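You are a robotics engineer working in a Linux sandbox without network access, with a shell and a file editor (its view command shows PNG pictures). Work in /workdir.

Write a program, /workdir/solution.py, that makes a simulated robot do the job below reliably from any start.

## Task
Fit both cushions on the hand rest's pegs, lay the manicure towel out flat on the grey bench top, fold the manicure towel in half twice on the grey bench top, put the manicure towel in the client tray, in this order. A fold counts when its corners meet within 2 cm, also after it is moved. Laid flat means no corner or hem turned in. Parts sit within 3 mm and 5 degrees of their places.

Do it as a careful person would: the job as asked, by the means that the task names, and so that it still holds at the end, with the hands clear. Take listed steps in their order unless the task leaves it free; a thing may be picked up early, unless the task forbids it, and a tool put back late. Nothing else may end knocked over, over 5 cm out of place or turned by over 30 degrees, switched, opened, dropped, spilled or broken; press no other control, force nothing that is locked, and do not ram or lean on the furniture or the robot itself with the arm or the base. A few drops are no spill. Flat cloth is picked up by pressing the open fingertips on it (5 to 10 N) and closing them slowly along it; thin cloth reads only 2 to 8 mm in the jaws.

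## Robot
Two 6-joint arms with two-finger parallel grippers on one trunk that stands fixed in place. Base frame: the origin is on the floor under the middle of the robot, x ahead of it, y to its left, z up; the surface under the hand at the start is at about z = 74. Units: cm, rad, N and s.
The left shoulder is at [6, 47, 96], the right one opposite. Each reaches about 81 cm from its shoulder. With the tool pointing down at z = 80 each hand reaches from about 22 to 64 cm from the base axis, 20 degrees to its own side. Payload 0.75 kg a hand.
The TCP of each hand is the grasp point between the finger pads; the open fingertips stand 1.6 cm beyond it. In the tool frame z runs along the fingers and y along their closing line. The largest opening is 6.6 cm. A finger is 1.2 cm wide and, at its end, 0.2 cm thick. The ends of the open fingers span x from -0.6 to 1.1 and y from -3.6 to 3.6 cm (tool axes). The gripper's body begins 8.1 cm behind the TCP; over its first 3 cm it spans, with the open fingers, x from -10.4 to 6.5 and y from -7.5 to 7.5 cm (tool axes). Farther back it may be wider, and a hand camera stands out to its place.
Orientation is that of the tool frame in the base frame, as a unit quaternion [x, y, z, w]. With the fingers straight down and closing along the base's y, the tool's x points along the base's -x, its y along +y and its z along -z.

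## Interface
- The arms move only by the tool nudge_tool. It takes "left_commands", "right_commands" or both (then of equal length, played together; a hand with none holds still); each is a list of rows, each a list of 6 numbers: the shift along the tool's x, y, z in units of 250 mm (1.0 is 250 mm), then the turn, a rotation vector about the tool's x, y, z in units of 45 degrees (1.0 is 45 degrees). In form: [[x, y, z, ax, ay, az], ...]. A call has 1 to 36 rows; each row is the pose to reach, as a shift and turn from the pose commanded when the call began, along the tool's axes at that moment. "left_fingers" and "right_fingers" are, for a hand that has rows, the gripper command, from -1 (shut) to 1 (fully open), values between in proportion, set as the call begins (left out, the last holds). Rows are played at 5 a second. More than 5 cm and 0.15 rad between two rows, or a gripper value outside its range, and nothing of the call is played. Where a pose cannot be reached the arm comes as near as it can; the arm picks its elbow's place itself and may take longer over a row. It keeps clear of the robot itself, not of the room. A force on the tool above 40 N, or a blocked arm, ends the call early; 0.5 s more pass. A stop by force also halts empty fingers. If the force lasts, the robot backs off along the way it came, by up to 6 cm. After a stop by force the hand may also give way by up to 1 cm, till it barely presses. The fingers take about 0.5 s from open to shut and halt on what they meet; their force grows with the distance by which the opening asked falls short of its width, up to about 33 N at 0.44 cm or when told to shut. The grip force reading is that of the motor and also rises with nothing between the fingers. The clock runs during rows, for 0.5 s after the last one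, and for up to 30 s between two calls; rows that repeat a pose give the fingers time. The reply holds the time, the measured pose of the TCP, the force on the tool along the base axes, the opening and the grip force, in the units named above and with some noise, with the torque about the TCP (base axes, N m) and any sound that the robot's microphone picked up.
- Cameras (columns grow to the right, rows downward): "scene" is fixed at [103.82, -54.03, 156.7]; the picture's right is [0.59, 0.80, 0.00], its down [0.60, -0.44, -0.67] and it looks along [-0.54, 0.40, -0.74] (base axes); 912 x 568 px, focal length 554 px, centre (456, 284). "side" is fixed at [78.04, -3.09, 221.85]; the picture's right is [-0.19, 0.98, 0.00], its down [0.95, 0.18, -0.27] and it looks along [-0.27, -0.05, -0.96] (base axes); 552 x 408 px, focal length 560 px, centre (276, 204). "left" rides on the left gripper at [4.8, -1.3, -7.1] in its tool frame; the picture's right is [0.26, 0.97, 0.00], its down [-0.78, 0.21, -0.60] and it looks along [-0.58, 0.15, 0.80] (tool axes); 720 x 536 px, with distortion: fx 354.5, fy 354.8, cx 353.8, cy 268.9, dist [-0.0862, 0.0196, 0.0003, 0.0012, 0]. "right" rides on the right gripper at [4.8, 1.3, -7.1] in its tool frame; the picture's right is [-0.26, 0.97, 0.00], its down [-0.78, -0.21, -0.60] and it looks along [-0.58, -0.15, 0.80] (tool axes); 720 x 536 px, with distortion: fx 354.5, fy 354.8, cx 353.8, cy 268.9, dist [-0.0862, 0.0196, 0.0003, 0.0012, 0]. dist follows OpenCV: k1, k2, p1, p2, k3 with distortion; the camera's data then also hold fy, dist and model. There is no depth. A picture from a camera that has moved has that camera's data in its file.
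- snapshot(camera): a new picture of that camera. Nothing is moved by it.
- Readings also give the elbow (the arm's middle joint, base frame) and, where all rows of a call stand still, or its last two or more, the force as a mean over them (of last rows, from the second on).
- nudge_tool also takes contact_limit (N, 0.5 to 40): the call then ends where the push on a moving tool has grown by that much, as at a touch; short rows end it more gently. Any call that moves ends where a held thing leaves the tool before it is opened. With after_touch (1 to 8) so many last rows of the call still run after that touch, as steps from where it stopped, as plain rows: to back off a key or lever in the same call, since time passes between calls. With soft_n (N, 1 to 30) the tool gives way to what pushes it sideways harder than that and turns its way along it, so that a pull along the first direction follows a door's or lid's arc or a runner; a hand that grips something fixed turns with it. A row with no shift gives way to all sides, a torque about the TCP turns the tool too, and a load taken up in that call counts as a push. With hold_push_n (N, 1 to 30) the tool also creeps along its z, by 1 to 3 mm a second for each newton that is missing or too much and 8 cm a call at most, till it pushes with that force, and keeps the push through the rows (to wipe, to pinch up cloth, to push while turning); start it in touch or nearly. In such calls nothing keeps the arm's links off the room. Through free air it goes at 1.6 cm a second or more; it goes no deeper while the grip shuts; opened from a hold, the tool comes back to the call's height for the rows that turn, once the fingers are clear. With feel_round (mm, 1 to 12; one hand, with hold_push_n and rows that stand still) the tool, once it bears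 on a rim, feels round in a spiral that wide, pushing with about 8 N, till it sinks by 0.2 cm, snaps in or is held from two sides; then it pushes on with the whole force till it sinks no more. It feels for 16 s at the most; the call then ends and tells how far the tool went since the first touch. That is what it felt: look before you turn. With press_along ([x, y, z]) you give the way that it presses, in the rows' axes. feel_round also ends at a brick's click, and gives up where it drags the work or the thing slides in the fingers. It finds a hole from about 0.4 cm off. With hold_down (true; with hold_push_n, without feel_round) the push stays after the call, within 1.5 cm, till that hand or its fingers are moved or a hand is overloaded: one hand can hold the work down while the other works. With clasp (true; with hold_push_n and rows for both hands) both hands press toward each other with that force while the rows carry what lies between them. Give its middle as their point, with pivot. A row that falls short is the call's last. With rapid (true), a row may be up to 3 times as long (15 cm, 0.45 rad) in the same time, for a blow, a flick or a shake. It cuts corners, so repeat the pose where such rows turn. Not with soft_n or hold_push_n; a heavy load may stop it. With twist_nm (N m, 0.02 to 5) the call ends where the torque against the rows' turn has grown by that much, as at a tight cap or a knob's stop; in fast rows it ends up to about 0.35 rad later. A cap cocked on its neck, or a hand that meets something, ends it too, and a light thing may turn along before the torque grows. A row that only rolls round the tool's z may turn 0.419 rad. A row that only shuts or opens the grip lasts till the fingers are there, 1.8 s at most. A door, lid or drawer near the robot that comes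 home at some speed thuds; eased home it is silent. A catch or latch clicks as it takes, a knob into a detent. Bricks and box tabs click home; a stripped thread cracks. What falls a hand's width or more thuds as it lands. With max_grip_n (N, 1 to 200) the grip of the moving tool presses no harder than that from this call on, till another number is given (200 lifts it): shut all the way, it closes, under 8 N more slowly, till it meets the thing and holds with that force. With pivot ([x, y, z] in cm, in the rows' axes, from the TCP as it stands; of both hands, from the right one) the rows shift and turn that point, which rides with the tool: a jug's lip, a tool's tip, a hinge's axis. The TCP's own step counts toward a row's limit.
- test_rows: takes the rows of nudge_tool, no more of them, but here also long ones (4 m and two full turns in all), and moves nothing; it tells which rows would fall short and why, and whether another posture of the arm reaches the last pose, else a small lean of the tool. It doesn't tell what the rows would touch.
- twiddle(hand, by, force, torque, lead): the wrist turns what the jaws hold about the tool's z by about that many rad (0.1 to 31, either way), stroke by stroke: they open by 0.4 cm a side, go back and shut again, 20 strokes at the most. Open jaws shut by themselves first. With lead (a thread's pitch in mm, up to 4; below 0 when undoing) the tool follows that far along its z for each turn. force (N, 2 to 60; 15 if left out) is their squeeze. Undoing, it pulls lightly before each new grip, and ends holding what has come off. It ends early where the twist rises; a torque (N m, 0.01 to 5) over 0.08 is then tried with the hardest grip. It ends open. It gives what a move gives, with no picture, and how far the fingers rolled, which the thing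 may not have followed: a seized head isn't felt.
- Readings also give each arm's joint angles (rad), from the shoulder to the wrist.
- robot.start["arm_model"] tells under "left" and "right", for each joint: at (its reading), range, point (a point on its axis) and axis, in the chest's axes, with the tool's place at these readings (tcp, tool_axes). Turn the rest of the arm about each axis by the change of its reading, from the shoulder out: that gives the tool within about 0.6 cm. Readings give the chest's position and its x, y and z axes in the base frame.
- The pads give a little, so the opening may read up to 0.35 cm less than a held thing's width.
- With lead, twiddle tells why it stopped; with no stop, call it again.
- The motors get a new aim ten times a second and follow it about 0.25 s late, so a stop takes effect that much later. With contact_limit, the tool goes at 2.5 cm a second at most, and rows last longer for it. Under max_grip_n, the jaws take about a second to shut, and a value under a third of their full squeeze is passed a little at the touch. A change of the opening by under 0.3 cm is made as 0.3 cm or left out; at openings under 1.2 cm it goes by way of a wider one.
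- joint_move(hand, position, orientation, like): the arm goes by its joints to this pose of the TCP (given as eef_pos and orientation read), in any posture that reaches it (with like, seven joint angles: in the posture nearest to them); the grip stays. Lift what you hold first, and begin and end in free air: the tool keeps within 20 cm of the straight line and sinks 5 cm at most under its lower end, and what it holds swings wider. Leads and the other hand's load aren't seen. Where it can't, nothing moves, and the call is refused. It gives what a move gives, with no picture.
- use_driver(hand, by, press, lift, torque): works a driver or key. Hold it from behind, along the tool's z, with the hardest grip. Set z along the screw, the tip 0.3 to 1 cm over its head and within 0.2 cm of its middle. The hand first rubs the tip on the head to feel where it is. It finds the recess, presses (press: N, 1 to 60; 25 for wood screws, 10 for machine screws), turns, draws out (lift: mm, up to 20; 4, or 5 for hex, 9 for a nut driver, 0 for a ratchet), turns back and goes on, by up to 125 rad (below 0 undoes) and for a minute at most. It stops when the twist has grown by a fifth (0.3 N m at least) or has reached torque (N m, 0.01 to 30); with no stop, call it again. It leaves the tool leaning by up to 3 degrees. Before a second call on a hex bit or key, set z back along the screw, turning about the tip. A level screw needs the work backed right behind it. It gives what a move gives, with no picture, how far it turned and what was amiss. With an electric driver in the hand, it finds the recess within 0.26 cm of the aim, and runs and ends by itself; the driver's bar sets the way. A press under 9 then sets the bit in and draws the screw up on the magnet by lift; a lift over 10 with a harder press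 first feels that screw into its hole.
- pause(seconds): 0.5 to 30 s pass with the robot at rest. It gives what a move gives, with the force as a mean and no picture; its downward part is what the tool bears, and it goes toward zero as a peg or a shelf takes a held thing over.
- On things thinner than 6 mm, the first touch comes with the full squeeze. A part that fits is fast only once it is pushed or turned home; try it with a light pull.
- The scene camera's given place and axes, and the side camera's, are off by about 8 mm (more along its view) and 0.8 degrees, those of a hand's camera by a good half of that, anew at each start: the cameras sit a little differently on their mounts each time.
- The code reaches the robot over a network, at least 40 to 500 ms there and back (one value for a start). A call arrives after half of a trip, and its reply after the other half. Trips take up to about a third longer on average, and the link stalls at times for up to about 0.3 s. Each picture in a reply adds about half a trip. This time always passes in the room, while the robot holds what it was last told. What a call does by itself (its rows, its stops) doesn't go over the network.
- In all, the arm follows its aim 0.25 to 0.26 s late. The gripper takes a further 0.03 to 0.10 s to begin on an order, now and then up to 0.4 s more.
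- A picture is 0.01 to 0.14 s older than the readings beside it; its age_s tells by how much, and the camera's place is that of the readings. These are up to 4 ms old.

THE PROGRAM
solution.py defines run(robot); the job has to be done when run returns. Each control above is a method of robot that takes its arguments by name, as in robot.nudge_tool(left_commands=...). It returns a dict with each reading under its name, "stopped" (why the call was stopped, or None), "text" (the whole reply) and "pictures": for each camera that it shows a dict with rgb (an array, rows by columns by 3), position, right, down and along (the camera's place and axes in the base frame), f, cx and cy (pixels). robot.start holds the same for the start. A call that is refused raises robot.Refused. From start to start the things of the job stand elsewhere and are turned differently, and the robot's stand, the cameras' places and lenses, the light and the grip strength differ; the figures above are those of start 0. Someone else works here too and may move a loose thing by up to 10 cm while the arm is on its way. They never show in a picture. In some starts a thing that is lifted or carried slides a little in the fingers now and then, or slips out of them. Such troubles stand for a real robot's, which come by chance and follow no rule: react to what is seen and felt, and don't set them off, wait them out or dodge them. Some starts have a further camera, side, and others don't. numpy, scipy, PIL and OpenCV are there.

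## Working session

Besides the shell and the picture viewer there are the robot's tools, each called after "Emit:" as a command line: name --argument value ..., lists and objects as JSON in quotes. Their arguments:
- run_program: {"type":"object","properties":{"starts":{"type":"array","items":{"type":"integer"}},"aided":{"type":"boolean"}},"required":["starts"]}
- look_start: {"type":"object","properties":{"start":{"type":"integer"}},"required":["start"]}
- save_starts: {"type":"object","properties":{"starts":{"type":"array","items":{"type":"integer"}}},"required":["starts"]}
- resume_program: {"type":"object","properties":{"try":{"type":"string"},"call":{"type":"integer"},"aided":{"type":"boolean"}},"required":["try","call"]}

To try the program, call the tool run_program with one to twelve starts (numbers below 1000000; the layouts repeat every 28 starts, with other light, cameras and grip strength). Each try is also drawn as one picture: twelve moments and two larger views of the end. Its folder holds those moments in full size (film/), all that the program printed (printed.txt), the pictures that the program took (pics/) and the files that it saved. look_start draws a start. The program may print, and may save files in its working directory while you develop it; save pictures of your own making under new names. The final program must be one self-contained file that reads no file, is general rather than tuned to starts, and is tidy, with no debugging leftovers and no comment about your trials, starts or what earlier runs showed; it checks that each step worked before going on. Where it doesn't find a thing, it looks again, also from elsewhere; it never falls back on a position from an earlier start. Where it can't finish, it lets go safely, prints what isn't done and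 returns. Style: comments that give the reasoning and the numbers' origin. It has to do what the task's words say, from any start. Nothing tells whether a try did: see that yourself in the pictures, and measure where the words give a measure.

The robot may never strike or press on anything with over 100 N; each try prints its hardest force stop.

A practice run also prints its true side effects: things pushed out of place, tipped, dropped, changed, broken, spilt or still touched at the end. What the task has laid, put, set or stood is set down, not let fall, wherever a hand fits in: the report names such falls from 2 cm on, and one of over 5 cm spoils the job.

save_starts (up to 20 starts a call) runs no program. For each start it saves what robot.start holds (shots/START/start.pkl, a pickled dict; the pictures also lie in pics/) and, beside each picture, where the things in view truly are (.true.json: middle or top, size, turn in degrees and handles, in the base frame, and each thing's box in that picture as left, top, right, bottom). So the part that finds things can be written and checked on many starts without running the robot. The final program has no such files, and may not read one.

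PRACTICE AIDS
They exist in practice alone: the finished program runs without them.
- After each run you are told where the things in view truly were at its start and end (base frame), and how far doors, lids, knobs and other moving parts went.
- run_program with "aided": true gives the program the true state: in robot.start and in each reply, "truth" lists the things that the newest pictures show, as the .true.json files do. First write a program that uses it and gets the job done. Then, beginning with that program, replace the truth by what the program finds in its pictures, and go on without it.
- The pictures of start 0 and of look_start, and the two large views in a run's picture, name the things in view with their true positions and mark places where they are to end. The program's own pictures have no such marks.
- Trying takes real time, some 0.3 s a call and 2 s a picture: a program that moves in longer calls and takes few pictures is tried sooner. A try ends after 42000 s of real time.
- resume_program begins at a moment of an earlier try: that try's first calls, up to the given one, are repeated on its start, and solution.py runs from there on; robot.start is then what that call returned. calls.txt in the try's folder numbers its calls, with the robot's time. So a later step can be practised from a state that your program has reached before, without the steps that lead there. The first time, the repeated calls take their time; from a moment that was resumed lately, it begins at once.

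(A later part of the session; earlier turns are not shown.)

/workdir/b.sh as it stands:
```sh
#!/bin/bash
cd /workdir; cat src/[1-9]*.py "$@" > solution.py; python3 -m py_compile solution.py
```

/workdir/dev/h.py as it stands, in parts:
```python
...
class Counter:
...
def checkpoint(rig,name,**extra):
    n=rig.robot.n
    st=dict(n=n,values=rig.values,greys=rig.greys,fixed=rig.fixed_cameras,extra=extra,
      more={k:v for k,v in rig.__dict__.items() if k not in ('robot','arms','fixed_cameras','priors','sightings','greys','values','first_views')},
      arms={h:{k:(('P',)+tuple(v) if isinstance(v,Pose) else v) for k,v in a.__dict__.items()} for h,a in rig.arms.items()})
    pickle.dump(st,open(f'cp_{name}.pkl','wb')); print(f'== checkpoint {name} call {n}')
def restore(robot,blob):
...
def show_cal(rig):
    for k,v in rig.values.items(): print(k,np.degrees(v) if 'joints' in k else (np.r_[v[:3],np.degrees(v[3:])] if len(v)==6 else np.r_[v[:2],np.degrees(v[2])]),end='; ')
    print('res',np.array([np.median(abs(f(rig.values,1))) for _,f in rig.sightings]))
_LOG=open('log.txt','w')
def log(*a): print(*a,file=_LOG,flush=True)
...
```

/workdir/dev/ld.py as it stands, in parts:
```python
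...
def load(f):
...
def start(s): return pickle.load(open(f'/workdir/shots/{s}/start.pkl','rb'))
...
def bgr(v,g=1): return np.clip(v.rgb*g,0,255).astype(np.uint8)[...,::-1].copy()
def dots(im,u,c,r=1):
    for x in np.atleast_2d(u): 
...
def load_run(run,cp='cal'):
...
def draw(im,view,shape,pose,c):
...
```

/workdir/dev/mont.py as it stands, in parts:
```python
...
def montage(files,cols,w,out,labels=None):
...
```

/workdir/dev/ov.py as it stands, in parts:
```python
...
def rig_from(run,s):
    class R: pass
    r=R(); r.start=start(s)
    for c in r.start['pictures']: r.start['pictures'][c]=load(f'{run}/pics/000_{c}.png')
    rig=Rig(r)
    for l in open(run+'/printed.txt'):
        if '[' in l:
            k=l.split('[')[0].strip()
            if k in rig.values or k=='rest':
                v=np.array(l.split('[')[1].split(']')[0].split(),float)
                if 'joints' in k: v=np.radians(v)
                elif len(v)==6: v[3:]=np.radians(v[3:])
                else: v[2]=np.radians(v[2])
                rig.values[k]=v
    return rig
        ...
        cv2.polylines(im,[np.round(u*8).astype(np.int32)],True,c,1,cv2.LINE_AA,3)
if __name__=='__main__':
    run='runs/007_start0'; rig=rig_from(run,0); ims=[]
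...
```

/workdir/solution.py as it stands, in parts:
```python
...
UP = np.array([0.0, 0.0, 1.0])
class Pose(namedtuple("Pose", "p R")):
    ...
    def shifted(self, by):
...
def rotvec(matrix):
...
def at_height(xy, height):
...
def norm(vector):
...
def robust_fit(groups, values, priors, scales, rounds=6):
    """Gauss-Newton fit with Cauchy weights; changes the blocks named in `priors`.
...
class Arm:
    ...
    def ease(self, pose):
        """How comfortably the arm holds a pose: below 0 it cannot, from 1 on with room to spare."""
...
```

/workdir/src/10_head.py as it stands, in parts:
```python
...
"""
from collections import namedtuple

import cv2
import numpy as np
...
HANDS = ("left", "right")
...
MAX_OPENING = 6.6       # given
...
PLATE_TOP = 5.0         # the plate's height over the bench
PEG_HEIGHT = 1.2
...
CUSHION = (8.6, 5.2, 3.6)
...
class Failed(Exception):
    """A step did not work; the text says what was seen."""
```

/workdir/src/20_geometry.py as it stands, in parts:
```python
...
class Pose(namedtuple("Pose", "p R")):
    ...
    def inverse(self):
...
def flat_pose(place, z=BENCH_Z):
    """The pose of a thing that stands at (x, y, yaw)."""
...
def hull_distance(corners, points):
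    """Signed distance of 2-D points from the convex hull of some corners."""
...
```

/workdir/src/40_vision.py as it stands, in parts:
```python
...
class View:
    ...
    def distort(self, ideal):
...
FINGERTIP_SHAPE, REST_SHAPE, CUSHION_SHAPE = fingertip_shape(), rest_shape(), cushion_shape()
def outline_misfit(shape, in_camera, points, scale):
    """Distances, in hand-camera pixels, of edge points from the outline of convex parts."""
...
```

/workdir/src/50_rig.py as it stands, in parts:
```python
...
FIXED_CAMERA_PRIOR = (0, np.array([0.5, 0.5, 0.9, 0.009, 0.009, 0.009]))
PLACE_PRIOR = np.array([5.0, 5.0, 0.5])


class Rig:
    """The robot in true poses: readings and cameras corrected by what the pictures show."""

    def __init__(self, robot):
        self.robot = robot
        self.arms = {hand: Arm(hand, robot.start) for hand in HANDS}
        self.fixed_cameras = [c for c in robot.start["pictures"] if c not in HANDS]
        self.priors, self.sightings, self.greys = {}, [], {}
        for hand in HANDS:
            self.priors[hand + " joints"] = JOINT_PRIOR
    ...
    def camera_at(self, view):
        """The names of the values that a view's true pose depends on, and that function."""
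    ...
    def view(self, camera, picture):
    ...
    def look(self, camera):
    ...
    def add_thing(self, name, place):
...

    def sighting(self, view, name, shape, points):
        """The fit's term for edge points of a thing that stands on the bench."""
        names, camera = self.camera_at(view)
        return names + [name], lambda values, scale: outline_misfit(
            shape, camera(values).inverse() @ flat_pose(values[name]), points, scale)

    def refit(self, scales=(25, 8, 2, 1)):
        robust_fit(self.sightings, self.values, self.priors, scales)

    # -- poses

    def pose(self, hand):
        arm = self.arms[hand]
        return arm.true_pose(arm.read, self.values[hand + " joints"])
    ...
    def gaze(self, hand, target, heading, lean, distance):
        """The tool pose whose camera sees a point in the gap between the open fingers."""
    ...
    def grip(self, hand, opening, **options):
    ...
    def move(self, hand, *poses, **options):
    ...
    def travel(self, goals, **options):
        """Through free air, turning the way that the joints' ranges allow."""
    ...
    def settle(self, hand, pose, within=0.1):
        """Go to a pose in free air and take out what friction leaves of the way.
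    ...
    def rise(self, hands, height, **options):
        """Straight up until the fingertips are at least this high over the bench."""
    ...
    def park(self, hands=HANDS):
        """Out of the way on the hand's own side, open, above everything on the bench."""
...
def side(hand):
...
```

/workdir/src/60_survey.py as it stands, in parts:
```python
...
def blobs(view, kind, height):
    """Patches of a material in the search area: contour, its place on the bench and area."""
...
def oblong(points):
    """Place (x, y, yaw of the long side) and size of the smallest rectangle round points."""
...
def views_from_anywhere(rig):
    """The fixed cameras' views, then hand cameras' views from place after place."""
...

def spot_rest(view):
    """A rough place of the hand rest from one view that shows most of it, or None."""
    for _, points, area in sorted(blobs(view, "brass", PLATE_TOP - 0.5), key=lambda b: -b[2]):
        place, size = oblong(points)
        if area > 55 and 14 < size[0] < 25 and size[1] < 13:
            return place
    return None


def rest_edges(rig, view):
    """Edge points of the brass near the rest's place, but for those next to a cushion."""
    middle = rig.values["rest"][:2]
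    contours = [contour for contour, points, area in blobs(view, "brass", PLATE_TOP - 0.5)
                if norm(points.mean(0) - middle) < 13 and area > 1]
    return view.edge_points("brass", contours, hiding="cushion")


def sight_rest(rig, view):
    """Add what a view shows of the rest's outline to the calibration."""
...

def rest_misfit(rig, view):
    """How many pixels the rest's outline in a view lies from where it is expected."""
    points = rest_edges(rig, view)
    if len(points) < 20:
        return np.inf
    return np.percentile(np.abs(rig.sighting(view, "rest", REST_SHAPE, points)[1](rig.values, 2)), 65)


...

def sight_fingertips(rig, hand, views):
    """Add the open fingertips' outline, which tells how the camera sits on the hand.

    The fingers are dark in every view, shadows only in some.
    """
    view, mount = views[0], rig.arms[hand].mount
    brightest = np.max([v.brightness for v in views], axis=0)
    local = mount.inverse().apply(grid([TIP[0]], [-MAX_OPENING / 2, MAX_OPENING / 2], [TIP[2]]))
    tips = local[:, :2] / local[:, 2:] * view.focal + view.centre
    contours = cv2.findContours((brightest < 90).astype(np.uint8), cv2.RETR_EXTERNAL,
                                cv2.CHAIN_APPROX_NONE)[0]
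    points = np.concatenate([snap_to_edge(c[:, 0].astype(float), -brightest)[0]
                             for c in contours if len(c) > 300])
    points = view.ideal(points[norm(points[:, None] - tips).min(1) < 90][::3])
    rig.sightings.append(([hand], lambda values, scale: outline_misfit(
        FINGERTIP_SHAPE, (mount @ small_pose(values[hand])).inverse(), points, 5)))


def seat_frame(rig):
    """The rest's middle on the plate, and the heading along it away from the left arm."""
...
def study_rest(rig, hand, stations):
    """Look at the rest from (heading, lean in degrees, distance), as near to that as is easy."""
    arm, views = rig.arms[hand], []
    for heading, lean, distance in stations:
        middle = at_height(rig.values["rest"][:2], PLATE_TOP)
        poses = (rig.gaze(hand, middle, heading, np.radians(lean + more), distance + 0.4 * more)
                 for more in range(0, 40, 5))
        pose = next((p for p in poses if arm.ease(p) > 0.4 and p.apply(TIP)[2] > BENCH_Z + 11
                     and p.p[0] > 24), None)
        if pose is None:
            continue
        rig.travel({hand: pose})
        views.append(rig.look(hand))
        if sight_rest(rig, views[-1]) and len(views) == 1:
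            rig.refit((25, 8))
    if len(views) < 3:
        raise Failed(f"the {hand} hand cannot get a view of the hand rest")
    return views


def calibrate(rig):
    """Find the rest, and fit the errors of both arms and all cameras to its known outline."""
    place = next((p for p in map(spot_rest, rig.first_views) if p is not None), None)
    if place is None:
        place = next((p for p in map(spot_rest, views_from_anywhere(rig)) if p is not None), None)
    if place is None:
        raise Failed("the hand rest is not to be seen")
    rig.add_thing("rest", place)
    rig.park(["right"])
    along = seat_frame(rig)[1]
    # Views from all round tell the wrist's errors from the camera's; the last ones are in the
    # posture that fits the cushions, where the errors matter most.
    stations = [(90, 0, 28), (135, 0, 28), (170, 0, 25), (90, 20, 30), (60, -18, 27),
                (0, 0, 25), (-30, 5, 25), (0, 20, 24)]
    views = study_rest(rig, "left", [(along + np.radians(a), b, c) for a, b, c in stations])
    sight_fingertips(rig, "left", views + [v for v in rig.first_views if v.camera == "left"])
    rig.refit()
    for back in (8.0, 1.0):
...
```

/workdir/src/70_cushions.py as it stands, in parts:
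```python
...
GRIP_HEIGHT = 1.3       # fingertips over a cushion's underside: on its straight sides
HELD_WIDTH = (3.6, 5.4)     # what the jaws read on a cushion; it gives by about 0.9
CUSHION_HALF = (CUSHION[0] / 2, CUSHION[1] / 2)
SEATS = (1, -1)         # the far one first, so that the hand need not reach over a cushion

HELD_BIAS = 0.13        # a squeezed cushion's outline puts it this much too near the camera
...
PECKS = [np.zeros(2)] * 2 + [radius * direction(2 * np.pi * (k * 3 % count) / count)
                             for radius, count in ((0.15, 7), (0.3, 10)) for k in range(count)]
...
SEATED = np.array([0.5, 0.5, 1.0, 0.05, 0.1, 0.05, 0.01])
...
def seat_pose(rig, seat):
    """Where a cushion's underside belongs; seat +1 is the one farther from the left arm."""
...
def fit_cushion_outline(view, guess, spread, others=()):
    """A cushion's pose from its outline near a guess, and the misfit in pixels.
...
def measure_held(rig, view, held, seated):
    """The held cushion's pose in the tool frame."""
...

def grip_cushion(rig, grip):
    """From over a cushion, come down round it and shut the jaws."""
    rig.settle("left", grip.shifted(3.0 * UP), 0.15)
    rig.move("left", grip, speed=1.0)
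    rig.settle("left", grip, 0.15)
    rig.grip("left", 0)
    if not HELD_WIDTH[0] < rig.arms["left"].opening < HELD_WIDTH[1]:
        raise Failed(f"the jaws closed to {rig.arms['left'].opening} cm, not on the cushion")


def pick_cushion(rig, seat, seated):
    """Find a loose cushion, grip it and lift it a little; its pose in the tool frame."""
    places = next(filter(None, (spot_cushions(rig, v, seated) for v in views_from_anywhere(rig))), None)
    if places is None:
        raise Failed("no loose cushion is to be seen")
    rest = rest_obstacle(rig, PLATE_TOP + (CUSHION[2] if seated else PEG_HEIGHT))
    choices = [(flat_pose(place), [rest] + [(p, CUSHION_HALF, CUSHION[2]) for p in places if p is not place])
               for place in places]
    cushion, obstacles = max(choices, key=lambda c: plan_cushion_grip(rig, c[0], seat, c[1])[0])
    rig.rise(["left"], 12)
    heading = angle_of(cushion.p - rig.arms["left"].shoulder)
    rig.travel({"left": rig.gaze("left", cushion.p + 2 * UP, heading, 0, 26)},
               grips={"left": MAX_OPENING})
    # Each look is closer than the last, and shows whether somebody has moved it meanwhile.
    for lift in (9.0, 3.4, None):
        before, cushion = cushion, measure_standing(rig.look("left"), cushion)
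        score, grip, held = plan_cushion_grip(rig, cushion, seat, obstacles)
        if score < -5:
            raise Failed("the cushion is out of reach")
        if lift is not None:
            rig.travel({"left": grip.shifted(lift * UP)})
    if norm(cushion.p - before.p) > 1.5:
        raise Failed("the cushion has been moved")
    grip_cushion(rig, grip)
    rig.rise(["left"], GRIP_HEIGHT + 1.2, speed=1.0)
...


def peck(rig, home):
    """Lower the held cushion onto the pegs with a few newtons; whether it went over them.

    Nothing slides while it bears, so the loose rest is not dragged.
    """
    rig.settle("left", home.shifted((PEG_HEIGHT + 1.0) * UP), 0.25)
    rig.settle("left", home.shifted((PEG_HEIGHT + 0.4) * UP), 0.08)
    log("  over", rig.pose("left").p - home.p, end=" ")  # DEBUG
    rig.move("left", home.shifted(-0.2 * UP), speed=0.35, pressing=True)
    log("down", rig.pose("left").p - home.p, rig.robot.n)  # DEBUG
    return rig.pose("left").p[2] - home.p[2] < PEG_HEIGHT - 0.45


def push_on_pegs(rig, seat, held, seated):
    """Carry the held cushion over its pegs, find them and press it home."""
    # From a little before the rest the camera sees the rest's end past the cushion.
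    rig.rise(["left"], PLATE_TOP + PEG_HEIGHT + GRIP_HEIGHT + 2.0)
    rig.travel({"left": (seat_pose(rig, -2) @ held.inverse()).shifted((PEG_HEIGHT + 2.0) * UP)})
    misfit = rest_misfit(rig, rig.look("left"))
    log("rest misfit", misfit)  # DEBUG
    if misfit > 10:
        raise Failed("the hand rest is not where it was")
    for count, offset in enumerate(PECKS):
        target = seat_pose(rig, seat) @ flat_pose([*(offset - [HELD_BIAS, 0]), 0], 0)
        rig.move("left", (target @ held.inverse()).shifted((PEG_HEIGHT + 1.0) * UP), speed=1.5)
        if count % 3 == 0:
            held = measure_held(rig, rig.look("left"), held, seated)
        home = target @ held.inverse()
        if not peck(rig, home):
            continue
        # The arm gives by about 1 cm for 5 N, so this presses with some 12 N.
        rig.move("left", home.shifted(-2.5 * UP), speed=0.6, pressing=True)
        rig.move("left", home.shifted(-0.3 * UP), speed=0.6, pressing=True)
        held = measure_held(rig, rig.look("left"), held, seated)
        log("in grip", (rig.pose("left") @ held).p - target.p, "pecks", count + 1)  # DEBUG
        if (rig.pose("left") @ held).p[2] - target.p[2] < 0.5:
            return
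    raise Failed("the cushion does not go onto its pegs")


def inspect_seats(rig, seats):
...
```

View /workdir/v/a.png

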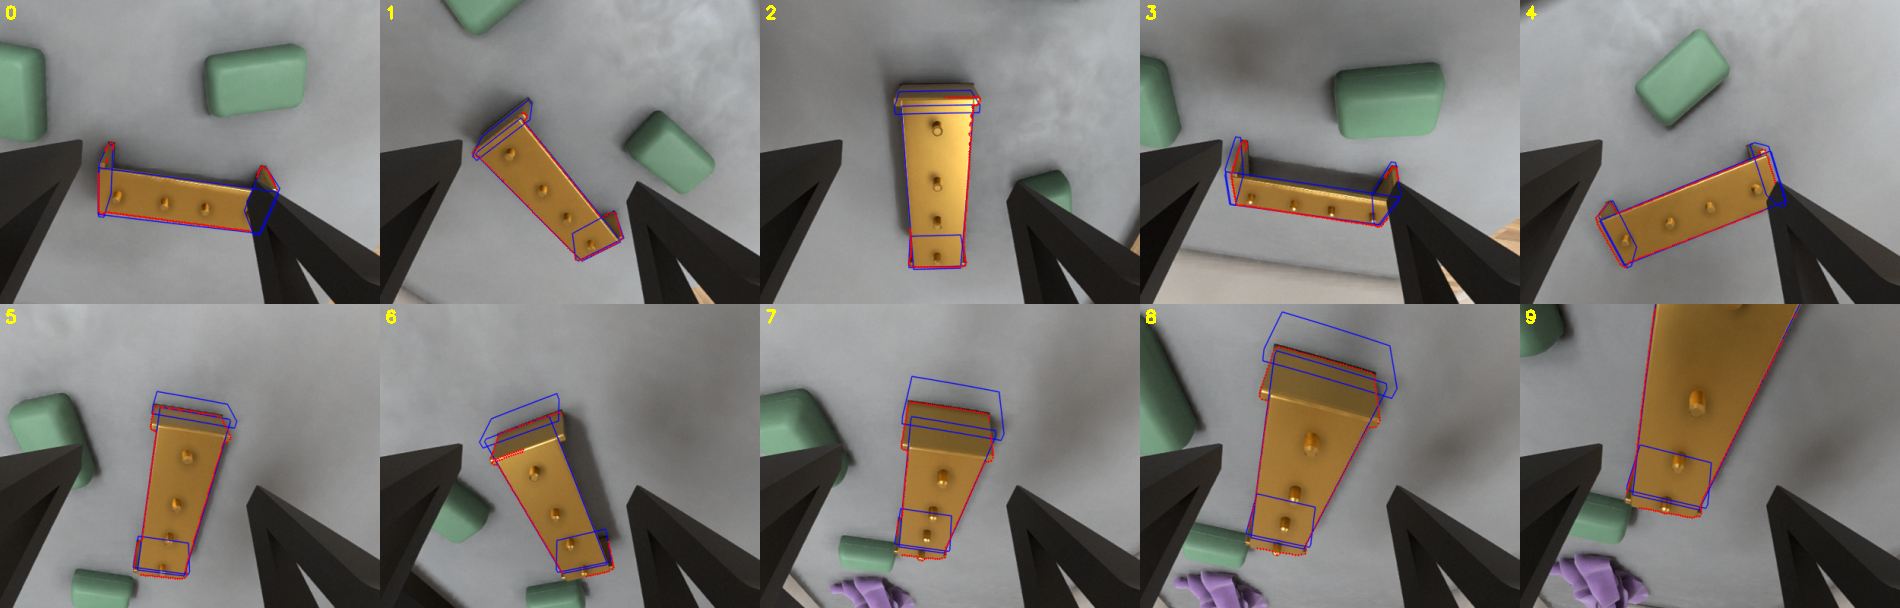

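```bash
cd /workdir && python3 - <<'E'
import re
p='src/50_rig.py'; s=open(p).read()
old=s[s.index("    def sighting(self, view, name, shape, points):"):s.index("    def refit(")]
new='''    def sighting(self, view, name, shape, points):
        """The fit's term for edge points of a thing that stands on the bench."""
        names, camera = self.camera_at(view)
        whole, outermost = [np.concatenate(shape)], points[hull_distance(points, points) > -0.005]

        def misfit(values, scale):
            in_camera = camera(values).inverse() @ flat_pose(values[name])
            if scale > 8:   # far from the fit, a part's inner edge would mislead it
                return outline_misfit(whole, in_camera, outermost, scale)
            return outline_misfit(shape, in_camera, points, scale)
        return names + [name], misfit

'''
s=s.replace(old,new).replace("scales=(25, 8, 2, 1)","scales=(25, 9, 4, 2, 1)")
open(p,'w').write(s)
p='src/60_survey.py'; s=open(p).read()
s=s.replace("rig.refit((25, 8))","rig.refit((25, 9))").replace("(25, 8, 2, 1))","(25, 9, 4, 2, 1))")
open(p,'w').write(s)
E
cat > dev/a7.py <<'E'
from ld import *
def replay(run,s):
    class R: pass
    r=R(); r.start=start(s)
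    for c in list(r.start['pictures']): r.start['pictures'][c]=load(f'{run}/pics/000_{c}.png')
    rig=Rig(r); old,L=load_run(run); n=pickle.load(open(f'{run}/cp_cal.pkl','rb'))['n']
    L=[l for l in L if l['n']<=n]
    place=next(p for p in map(spot_rest,rig.first_views) if p is not None); rig.add_thing('rest',place)
    t=time.time()
    for cam in HANDS:
        views=[]
        for l in [l for l in L if l['camera']==cam]:
            views.append(rig.view(cam,load(l['file']))); sight_rest(rig,views[-1])
            if len(views)==1: rig.refit((25,9))
        sight_fingertips(rig,cam,views)
        if cam=='left': rig.refit()
    for l in [l for l in L if l['camera'] not in HANDS]: sight_rest(rig,rig.view(l['camera'],load(l['file'])))
    rig.refit()
    tr=[t for l in L for t in (l['truth'] or []) if t['name']=='hand rest'][0]['centre'][:2]
    print(run,'%.0fs'%(time.time()-t),'new',rig.values['rest'][:2]-tr,'old',old.values['rest'][:2]-tr,np.array([np.percentile(abs(f(rig.values,1)),85) for _,f in rig.sightings]).round(1))
    return rig
if __name__=='__main__':
    for run in sys.argv[1:]:
        try: replay(run,int(run.split('start')[1]))
        except Exception as e: print(run,repr(e))
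E
python3 dev/a7.py runs/011_start7 runs/011_start* runs/008_start*
```

```text
runs/011_start7 3s new [ 1.03 -0.18] old [-1.16  1.22] [ 0.9  0.9  1.7  0.5  0.5  0.9  2.4  0.8  1.1  0.5  0.3  0.6  0.7  0.6  0.7 60.   0.5  0.4]
runs/011_start0 2s new [0.01 0.74] old [0.01 0.74] [0.3 0.8 1.6 0.5 1.  1.1 0.6 0.2 0.7 0.6 0.7 0.9 0.7 0.2 0.3 0.7]
runs/011_start1 2s new [0.24 0.97] old [0.22 0.94] [1.1 0.7 0.5 0.4 0.5 0.7 0.8 1.1 0.7 0.4 0.5 0.6 0.7 0.8 0.6 0.3 1.1 1.1]
runs/011_start10 2s new [0.28 0.04] old [0.28 0.04] [0.7 1.2 1.9 0.5 1.5 0.6 1.8 1.  1.1 0.7 0.3 0.6 0.7 0.6 0.7 0.2 0.2 0.6]
runs/011_start25 2s new [0.92 0.51] old [0.94 0.49] [0.7 1.1 1.4 0.4 1.  0.5 0.8 1.4 1.2 0.5 0.5 0.8 0.9 0.7 1.  0.3 0.5 0.4]
runs/011_start3 2s new [ 0.82 -0.05] old [ 0.82 -0.04] [0.8 0.9 0.5 0.7 0.7 8.  1.1 1.2 0.7 0.3 0.8 1.  1.1 0.9 1.  0.2 0.4 0.3]
runs/011_start7 2s new [ 1.03 -0.18] old [-1.16  1.22] [ 0.9  0.9  1.7  0.5  0.5  0.9  2.4  0.8  1.1  0.5  0.3  0.6  0.7  0.6  0.7 60.   0.5  0.4]
runs/008_start0 2s new [0.09 0.67] old [0.09 0.67] [0.4 1.1 1.2 0.6 1.1 1.1 0.5 0.2 0.5 0.6 0.7 0.9 0.7 0.2 0.2 0.7]
runs/008_start1 2s new [0.25 0.88] old [0.25 0.88] [0.9 0.5 0.5 0.4 0.4 0.6 0.6 1.1 0.5 0.4 0.7 0.6 0.7 0.9 0.6 0.3 1.2 0.4]
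runs/008_start10 2s new [ 0.25 -0.01] old [ 0.25 -0.01] [1.2 1.2 1.6 1.1 1.3 0.4 2.3 1.1 1.2 0.7 0.3 0.6 0.6 0.7 0.6 0.2 0.2 0.7]
runs/008_start12 2s new [ 0.86 -0.12] old [ 0.85 -0.12] [0.8 0.7 8.4 0.6 0.6 7.  1.2 0.8 1.  0.9 0.4 0.8 1.2 1.1 1.1 0.3 6.4 0.7]
runs/008_start2 2s new [0.83 0.1 ] old [0.83 0.1 ] [1.  1.2 0.5 0.8 0.5 9.  0.9 1.1 0.9 0.7 0.6 1.  0.7 1.  0.8 0.3 0.4 0.3]
runs/008_start20 2s new [1.67 0.36] old [1.68 0.39] [0.4 1.  1.3 0.5 0.8 1.8 0.9 0.7 1.2 0.5 0.4 0.7 0.8 0.8 0.8 0.1 1.5 0.3]
runs/008_start25 2s new [0.89 0.53] old [0.89 0.52] [0.3 1.1 2.6 0.3 0.9 0.7 0.9 1.3 1.1 0.6 0.5 0.8 0.9 0.7 0.9 0.3 0.5 0.4]
runs/008_start3 2s new [ 0.83 -0.06] old [ 0.83 -0.06] [0.7 0.9 0.5 0.6 0.7 9.4 1.1 1.2 0.7 0.4 0.8 0.9 0.9 0.9 1.  0.2 0.4 0.3]
runs/008_start5 2s new [0.68 0.06] old [0.67 0.04] [0.3 0.7 0.5 0.5 0.4 0.8 0.9 1.2 0.6 0.6 0.7 0.9 0.9 1.  0.7 0.2 0.6 0.3]
runs/008_start6 2s new [ 0.34 -0.36] old [ 0.38 -0.36] [1.  2.  9.5 1.3 2.5 0.6 4.9 1.1 1.4 0.7 0.3 0.5 0.5 0.5 0.4 0.3 1.1 0.5]
runs/008_start7 2s new [ 0.95 -0.18] old [ 0.96 -0.16] [0.7 0.7 1.7 0.5 0.7 0.8 0.8 0.8 0.8 0.7 0.3 0.6 0.7 0.7 0.8 0.2 0.4 0.5]
runs/008_start9 2s new [0.93 0.14] old [0.94 0.16] [0.7 0.8 1.2 0.8 0.8 0.3 0.7 0.9 1.3 0.8 0.5 0.5 0.5 0.7 0.6 0.2 0.3 0.9]
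```

```bash
cd /workdir && cat > dev/a8.py <<'E'
from ld import *
ims=[]
for run in sys.argv[1:]:
    rig,L=load_run(run); n=pickle.load(open(f'{run}/cp_cal.pkl','rb'))['n']
    for l in L:
        if l['n']>n and l['camera']=='left' and l['opening']['left']<6:
            v=rig.view(l['camera'],load(l['file'])); im=bgr(v,1.2)
            draw(im,v,REST_SHAPE,flat_pose(rig.values['rest']),(255,0,0)); e=rest_edges(rig,v); dots(im,v.distort(e)*v.focal+v.centre,(0,0,255))
            print(run,l['n'],len(e),rest_misfit(rig,v)); ims.append(im)
montage(ims[:15],5,380,'v/a.png')
E
python3 dev/a8.py runs/008_start0 runs/008_start5
```

```text
runs/008_start0 42 0 inf
runs/008_start0 45 33 0.6833699609550091
runs/008_start0 47 127 2.557514604715868
runs/008_start0 58 39 0.5583257201112403
runs/008_start0 61 115 2.077099825543177
runs/008_start0 72 90 1.9296294790750848
runs/008_start0 75 77 0.9739029977034657
runs/008_start0 82 189 2.02548477450806
runs/008_start0 85 110 2.601499337086439
runs/008_start0 97 70 1.2186323887413002
runs/008_start0 113 137 4.56918668671143
runs/008_start0 116 45 0.7468152601695341
runs/008_start0 118 132 4.293264353898933
runs/008_start0 128 74 1.3534317221938392
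runs/008_start0 131 102 3.142526802236922
runs/008_start0 141 58 1.5190915177911761
runs/008_start0 144 94 2.467139110295547
runs/008_start0 150 65 1.2440071427051302
runs/008_start0 153 45 3.06724459114744
runs/008_start0 167 90 2.043511865481595
runs/008_start0 182 60 6.257865233101644
runs/008_start0 185 36 0.21070948053909844
runs/008_start0 187 113 3.746019975374864
runs/008_start0 198 119 1.9318805677665896
runs/008_start0 201 115 2.8207764007635183
runs/008_start0 213 112 1.508619368867726
runs/008_start0 216 49 1.6028698989087387
runs/008_start0 222 44 1.953435339746754
runs/008_start0 225 53 1.566003450536235
runs/008_start0 232 53 2.226482759914649
runs/008_start5 48 130 18.96038874230696
runs/008_start5 51 4 inf
runs/008_start5 53 35 2.813595872713164
runs/008_start5 64 60 0.8783594646200348
runs/008_start5 67 18 inf
runs/008_start5 73 94 7.984377487089156
runs/008_start5 94 0 inf
runs/008_start5 98 4 inf
runs/008_start5 100 97 3.614017213172145
runs/008_start5 107 178 12.003077076113327
runs/008_start5 110 102 21.05374240070674
runs/008_start5 122 7 inf
runs/008_start5 125 13 inf
```

View /workdir/v/a.png

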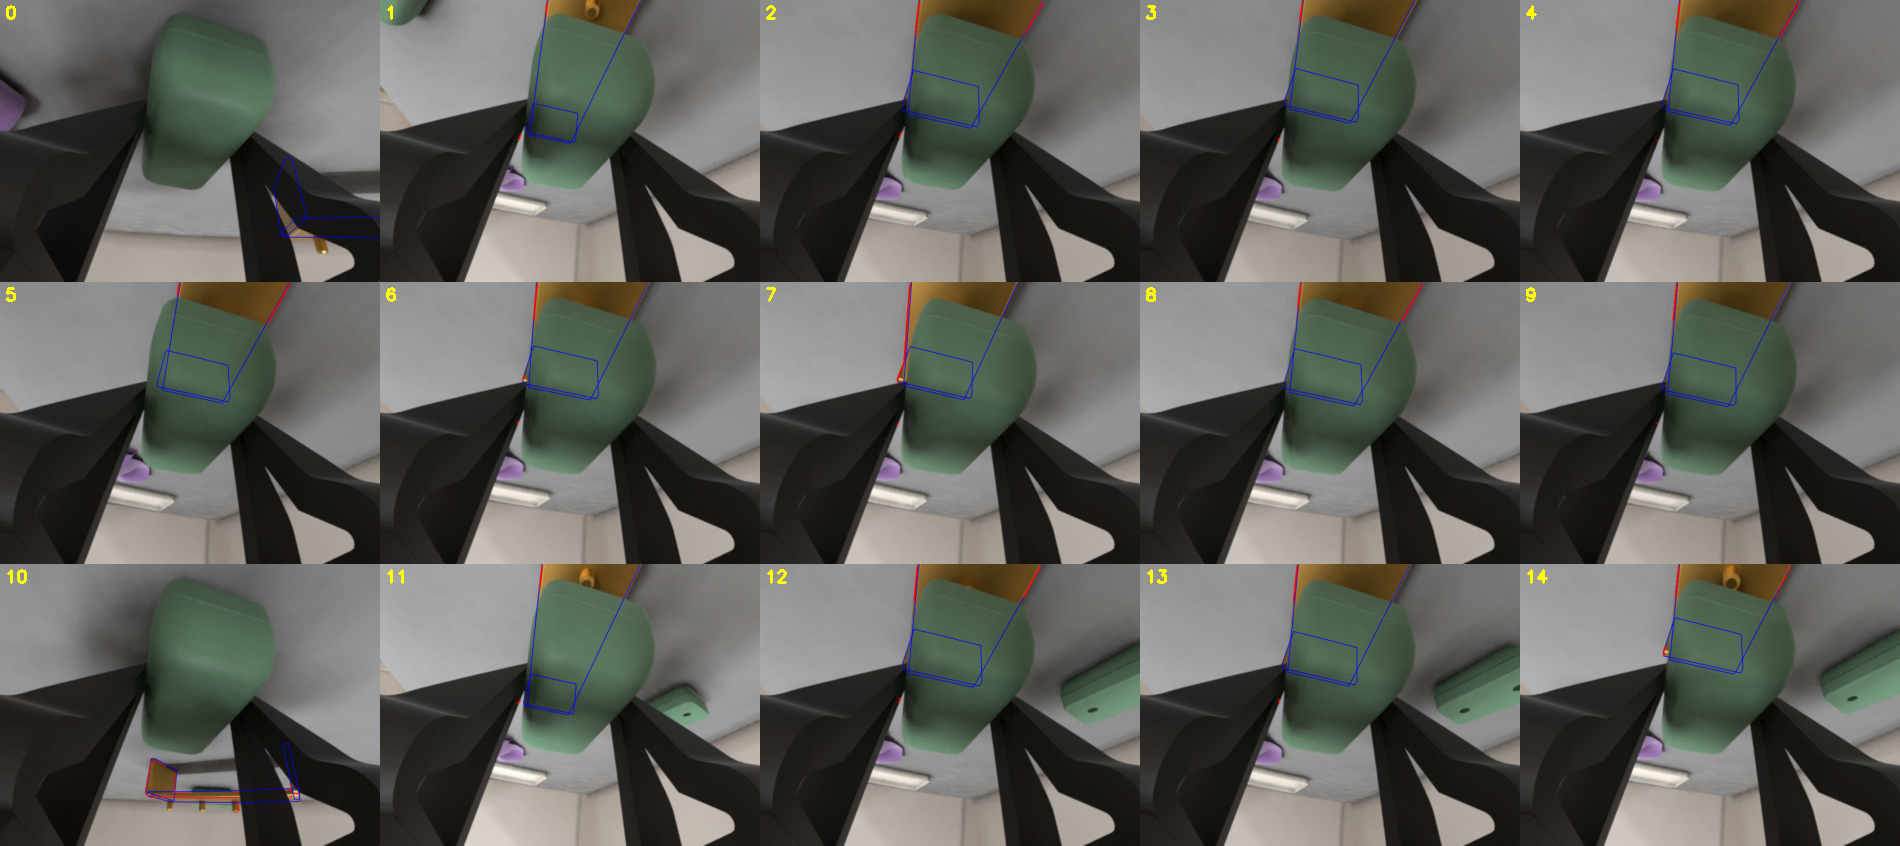

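```bash
cd /workdir && python3 - <<'E'
p='src/60_survey.py'; s=open(p).read()
old=s[s.index("def rest_misfit("):s.index("def sight_fingertips(")]
new='''def rest_offset(rig, view):
    """How many cm the rest's outline in a view lies from where it is expected; None if hidden."""
    points = rest_edges(rig, view)
    if len(points) < 30:
        return None
    misfit = rig.sighting(view, "rest", REST_SHAPE, points)[1](rig.values, 2)
    distance = norm(view.pose.p - at_height(rig.values["rest"], PLATE_TOP))
    return np.percentile(np.abs(misfit), 65) * distance / 355


def track_rest(rig, views):
    """Fit the rest's place anew, for it stands loose; whether the views agree with it."""
    edges = [(view, rest_edges(rig, view)) for view in views]
    terms = [rig.sighting(view, "rest", REST_SHAPE, points) for view, points in edges if len(points) > 30]
    before = rig.values["rest"]  # DEBUG
    robust_fit(terms, rig.values, {"rest": (rig.values["rest"], PLACE_PRIOR)}, SCALES)
    offsets = [offset for offset in (rest_offset(rig, view) for view in views) if offset is not None]
    log("track", rig.values["rest"] - before, offsets)  # DEBUG
    return bool(offsets) and max(offsets) < 0.4


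'''
s=s.replace(old,new)
open(p,'w').write(s)
p='src/50_rig.py'; s=open(p).read()
s=s.replace("scales=(25, 9, 4, 2, 1)","scales=SCALES").replace("PLACE_PRIOR = np.array([5.0, 5.0, 0.5])","PLACE_PRIOR = np.array([5.0, 5.0, 0.5])\nSCALES = (25, 9, 4, 2, 1)   # pixels of misfit still trusted, from coarse to fine")
open(p,'w').write(s)
p='src/70_cushions.py'; s=open(p).read()
s=s[:s.index("def peck(rig, home):")]
s=s.replace('''    """Find a loose cushion, grip it and lift it a little; its pose in the tool frame."""''','''    """Find a loose cushion and grip it; its pose in the tool frame."""''')
s=s.replace('''    grip_cushion(rig, grip)
    rig.rise(["left"], GRIP_HEIGHT + 1.2, speed=1.0)
    return measure_held(rig, rig.look("left"), held, [])
''','''    grip_cushion(rig, grip)
    return held
''')
s+='''def peck(rig, home):
    """Lower the held cushion onto the pegs with a few newtons; whether it went over them.

    Nothing slides while it bears, so the loose rest is not dragged.
    """
    rig.settle("left", home.shifted((PEG_HEIGHT + 1.0) * UP), 0.25)
    rig.settle("left", home.shifted((PEG_HEIGHT + 0.4) * UP), 0.08)
    over = rig.pose("left").p - home.p  # DEBUG
    rig.move("left", home.shifted(-0.2 * UP), speed=0.35, pressing=True)
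    log("  over", over, "down", rig.pose("left").p - home.p, rig.robot.n)  # DEBUG
    return rig.pose("left").p[2] - home.p[2] < PEG_HEIGHT - 0.45


def push_on_pegs(rig, seat, held, seated):
    """Carry the held cushion over its pegs, find them and press it home."""
    rig.rise(["left"], GRIP_HEIGHT + 1.2, speed=1.0)
    held = measure_held(rig, rig.look("left"), held, [])
    rig.rise(["left"], CARRY_HEIGHT + (CUSHION[2] - PEG_HEIGHT if seated else 0))
    over = seat_pose(rig, seat) @ held.inverse()
    rig.travel({"left": over.shifted((rig.pose("left").p[2] - over.p[2]) * UP)})
    for count, offset in enumerate(PECKS):
        target = seat_pose(rig, seat) @ flat_pose([*(offset - [HELD_BIAS, 0]), 0], 0)
        rig.move("left", (target @ held.inverse()).shifted((PEG_HEIGHT + 1.0) * UP), speed=1.5)
        if count % 3 == 0:
            view = rig.look("left")
            held = measure_held(rig, view, held, seated)
            offsets = [rest_offset(rig, v) or 0 for v in (view, rig.look("scene"))]
            log("rest offsets", offsets)  # DEBUG
            if max(offsets) > 0.9:
                raise Failed("the hand rest has been moved")
        home = target @ held.inverse()
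        if not peck(rig, home):
            continue
        # The arm gives by about 1 cm for 5 N, so this presses with some 12 N.
        rig.move("left", home.shifted(-2.5 * UP), speed=0.6, pressing=True)
        rig.move("left", home.shifted(-0.3 * UP), speed=0.6, pressing=True)
        held = measure_held(rig, rig.look("left"), held, seated)
        gap = (rig.pose("left") @ held).p[2] - target.p[2]
        log("in grip", (rig.pose("left") @ held).p - target.p, "pecks", count + 1)  # DEBUG
        if gap < -0.8:
            raise Failed("the hand rest is not under the cushion")
        if gap < 0.5:
            return
    raise Failed("the cushion does not go onto its pegs")


def fit_cushion(rig, seat, seated):
    """Fit one cushion, or else set it down again where it was taken from."""
    held = pick_cushion(rig, seat, seated)
    taken_at = rig.pose("left")
    try:
        push_on_pegs(rig, seat, held, seated)
    except Failed:
        if rig.arms["left"].opening > HELD_WIDTH[0]:
            rig.rise(["left"], CARRY_HEIGHT + CUSHION[2], speed=1.5)
            rig.travel({"left": taken_at.shifted((rig.pose("left").p[2] - taken_at.p[2]) * UP)})
            rig.move("left", taken_at, speed=1.0)
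        raise
    finally:
        rig.grip("left", MAX_OPENING)
        rig.rise(["left"], 14, speed=1.5)


def view_rest(rig):
    """The left hand's views of the rest, along it and from the side."""
    middle, along = seat_frame(rig)
    rig.rise(["left"], 14)
    views = []
    for heading in (along, along + np.pi / 2):
        poses = (rig.gaze("left", middle, heading, np.radians(lean), 26) for lean in (10, 20, 0, 30))
        pose = max(poses, key=lambda p: min(rig.arms["left"].ease(p), 0.5) - 9 * (p.p[0] < 22))
        rig.travel({"left": pose}, grips={"left": MAX_OPENING})
        views.append(rig.look("left"))
    return views


def seated_cushions(rig):
    """The seats that bear a cushion within the task's 3 mm and 5 degrees."""
    views = view_rest(rig)
    if not track_rest(rig, views):
        rig.park(["left"])
        rig.values["rest"] = find_rest(rig, views_from_anywhere(rig))
        views = view_rest(rig)
        if not track_rest(rig, views):
            raise Failed("the hand rest's outline is not to be made out")
    seated = []
    for seat in SEATS:
        pose, misfit = fit_cushion_outline(views[-1], seat_pose(rig, seat), SEATED,
                                           [seat_pose(rig, -seat)])
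        off = seat_pose(rig, seat).inverse() @ pose
        log("seat", seat, off.p, np.degrees(rotvec(off.R)), misfit)  # DEBUG
        # On its pegs it cannot be aside, so only height and tilt are judged closely.
        if misfit < 4 and norm(off.p[:2]) < 1.0 and off.p[2] < 0.3 and norm(rotvec(off.R)) < 0.087:
            seated.append(seat)
    return seated


def fit_cushions(rig):
    seated = []
    for _ in range(7):
        try:
            fit_cushion(rig, next(s for s in SEATS if s not in seated), seated)
        except Failed as trouble:
            print("Trying again:", trouble)
        seated = seated_cushions(rig)
        if len(seated) == len(SEATS):
            return
    raise Failed(f"only {len(seated)} of the two cushions could be fitted")
'''
s=s.replace("SEATS = (1, -1) ","CARRY_HEIGHT = PLATE_TOP + PEG_HEIGHT + GRIP_HEIGHT + 2.0\nSEATS = (1, -1) ")
open(p,'w').write(s)
p='src/60_survey.py'; s=open(p).read()
old=s[s.index("    place = next((p for p in map(spot_rest, rig.first_views)"):s.index('    rig.park(["right"])\n    along')]
s=s.replace(old,'''    rig.add_thing("rest", find_rest(rig, chain(rig.first_views, views_from_anywhere(rig))))
''')
old=s[s.index("def spot_rest(view):"):s.index("def rest_edges(")]
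s=s.replace(old,'''def find_rest(rig, views):
    """A rough place of the hand rest from the first view that shows most of it."""
    for view in views:
        for _, points, area in sorted(blobs(view, "brass", PLATE_TOP - 0.5), key=lambda b: -b[2]):
            place, size = oblong(points)
            if area > 55 and 14 < size[0] < 25 and size[1] < 13:
                return place
    raise Failed("the hand rest is not to be seen")


''').replace("find_rest(rig, views)","find_rest(views)").replace("find_rest(rig, chain","find_rest(chain")
open(p,'w').write(s)
p='src/70_cushions.py'; s=open(p).read()
s=s.replace("find_rest(rig, views_from","find_rest(views_from"); open(p,'w').write(s)
p='src/10_head.py'; s=open(p).read()
s=s.replace("from collections import namedtuple\n","from collections import namedtuple\nfrom itertools import chain\n"); open(p,'w').write(s)
p='dev/h.py'; s=open(p).read()
s=s.replace("np.degrees(v[2])]),end='; ')","np.degrees(v[2])]))").replace("for k,v in rig.values.items(): print(","for k,v in rig.values.items(): log(").replace("    print('res'","    log('res'")
s=s.replace("print(f'== checkpoint {name} call {n}')","log(f'== checkpoint {name} call {n}')")
s+='''
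def guarded(f):
    def g(robot):
        try: f(robot)
        except Exception as e: log(traceback.format_exc()); print('EXC',repr(e))
    return g
'''
open(p,'w').write(s)
E
sed -i 's/place=next(p for p in map(spot_rest,rig.first_views) if p is not None)/place=find_rest(rig.first_views)/' dev/a7.py
cat > dev/t1.py <<'E'
@guarded
def run(robot):
    rig=Rig(Counter(robot))
    calibrate(rig); show_cal(rig); checkpoint(rig,'cal')
    fit_cushions(rig)
    rig.park(); checkpoint(rig,'cush')
E
./b.sh dev/h.py dev/t1.py; python3 -m pyflakes solution.py 2>/dev/null | head
```

```text
(no output)
```

Emit:
run_program --starts '[0,7]' --aided true

```text
start 0: the program ran to its end; ended at 182 s after 146 calls; force stops 0; side effects: none; picture: runs/012_start0/film.png
truly, at the start (base frame, cm): cushion middle [41.9, 29.2, 75.8], turned 138.0 degrees; cushion middle [49.0, 9.1, 75.8], turned -28.0 degrees; manicure towel middle [46.2, -9.8, 76.1], its own corners [[46.4, -2.0, 74.1], [36.1, -8.7, 74.1], [50.8, -13.9, 74.4], [48.3, -3.2, 77.5]], 23% lying open; grey bench top top [63.0, -10.0, 74.0], turned -90.0 degrees; tray top [50.3, -44.0, 74.4], turned -98.0 degrees; hand rest middle [59.0, 24.5, 77.1], turned -90.0 degrees; client tray middle [50.3, -44.0, 75.1], turned -98.0 degrees
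truly, at the end (base frame, cm): cushion middle [59.1, 28.9, 80.8], turned 89.0 degrees; cushion middle [58.9, 19.9, 80.8], turned -91.0 degrees; manicure towel middle [46.2, -9.8, 76.1], its own corners [[46.4, -2.0, 74.1], [36.1, -8.7, 74.1], [50.8, -13.9, 74.4], [48.3, -3.2, 77.5]], 23% lying open; grey bench top top [63.0, -10.0, 74.0], turned -90.0 degrees; tray top [50.3, -44.0, 74.4], turned -98.0 degrees; client tray middle [50.3, -44.0, 75.1], turned -98.0 degrees; hand rest middle [59.0, 24.4, 77.1], turned -91.0 degrees

start 7: the program ran to its end; ended at 575 s after 432 calls; force stops 7, the hardest at 46 N; side effects: none; picture: runs/012_start7/film.png
truly, at the start (base frame, cm): cushion middle [32.0, 28.7, 75.8], turned -72.0 degrees; cushion middle [36.6, 6.5, 75.8], turned -4.0 degrees; manicure towel middle [37.4, -17.9, 76.1], its own corners [[38.6, -9.6, 74.1], [26.7, -15.4, 75.0], [45.4, -26.3, 74.1], [40.7, -11.5, 76.3]], 26% lying open; grey bench top top [48.0, -10.0, 74.0], turned -90.0 degrees; tray top [48.5, -47.3, 74.4], turned -93.0 degrees; hand rest middle [44.0, 24.5, 77.1], turned -90.0 degrees
truly, at the end (base frame, cm): cushion middle [32.0, 28.7, 75.8], turned -72.0 degrees; cushion middle [37.9, 4.5, 75.8], turned 0.0 degrees; manicure towel middle [37.4, -17.9, 76.1], its own corners [[38.6, -9.6, 74.1], [26.7, -15.4, 75.0], [45.4, -26.3, 74.1], [40.7, -11.5, 76.3]], 26% lying open; grey bench top top [48.0, -10.0, 74.0], turned -90.0 degrees; tray top [48.5, -47.3, 74.4], turned -93.0 degrees; hand rest middle [43.7, 24.9, 77.1], turned -95.0 degrees; client tray middle [48.5, -47.3, 75.1], turned -93.0 degrees
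   [64] STOP stopped in row 6 (left hand): the force on the tool passed its limit at 45 N (the readings are from after the stop); the commanded pose is now the measured one
Trying again: a move was stopped by a force
   [98] STOP stopped in row 6 (left hand): the force on the tool passed its limit at 45 N (the readings are from after the stop); the commanded pose is now the measured one
Trying again: a move was stopped by a force
   [129] STOP stopped in row 6 (left hand): the force on the tool passed its limit at 45 N (the readings are from after the stop); the commanded pose is now the measured one
Trying again: a move was stopped by a force
   [180] STOP stopped in row 6 (left hand): the force on the tool passed its limit at 40 N (the readings are from after the stop); the commanded pose is now the measured one
Trying again: a move was stopped by a force
   [289] STOP stopped in row 6 (left hand): the force on the tool passed its limit at 40 N (the readings are from after the stop); the commanded pose is now the measured one
Trying again: a move was stopped by a force
   [366] STOP stopped in row 6 (left hand): the force on the tool passed its limit at 45 N (the readings are from after the stop); the commanded pose is now the measured one
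Trying again: a move was stopped by a force
   [422] STOP stopped in row 6 (left hand): the force on the tool passed its limit at 46 N (the readings are from after the stop); the commanded pose is now the measured one
Trying again: a move was stopped by a force
EXC Failed('only 0 of the two cushions could be fitted')
```

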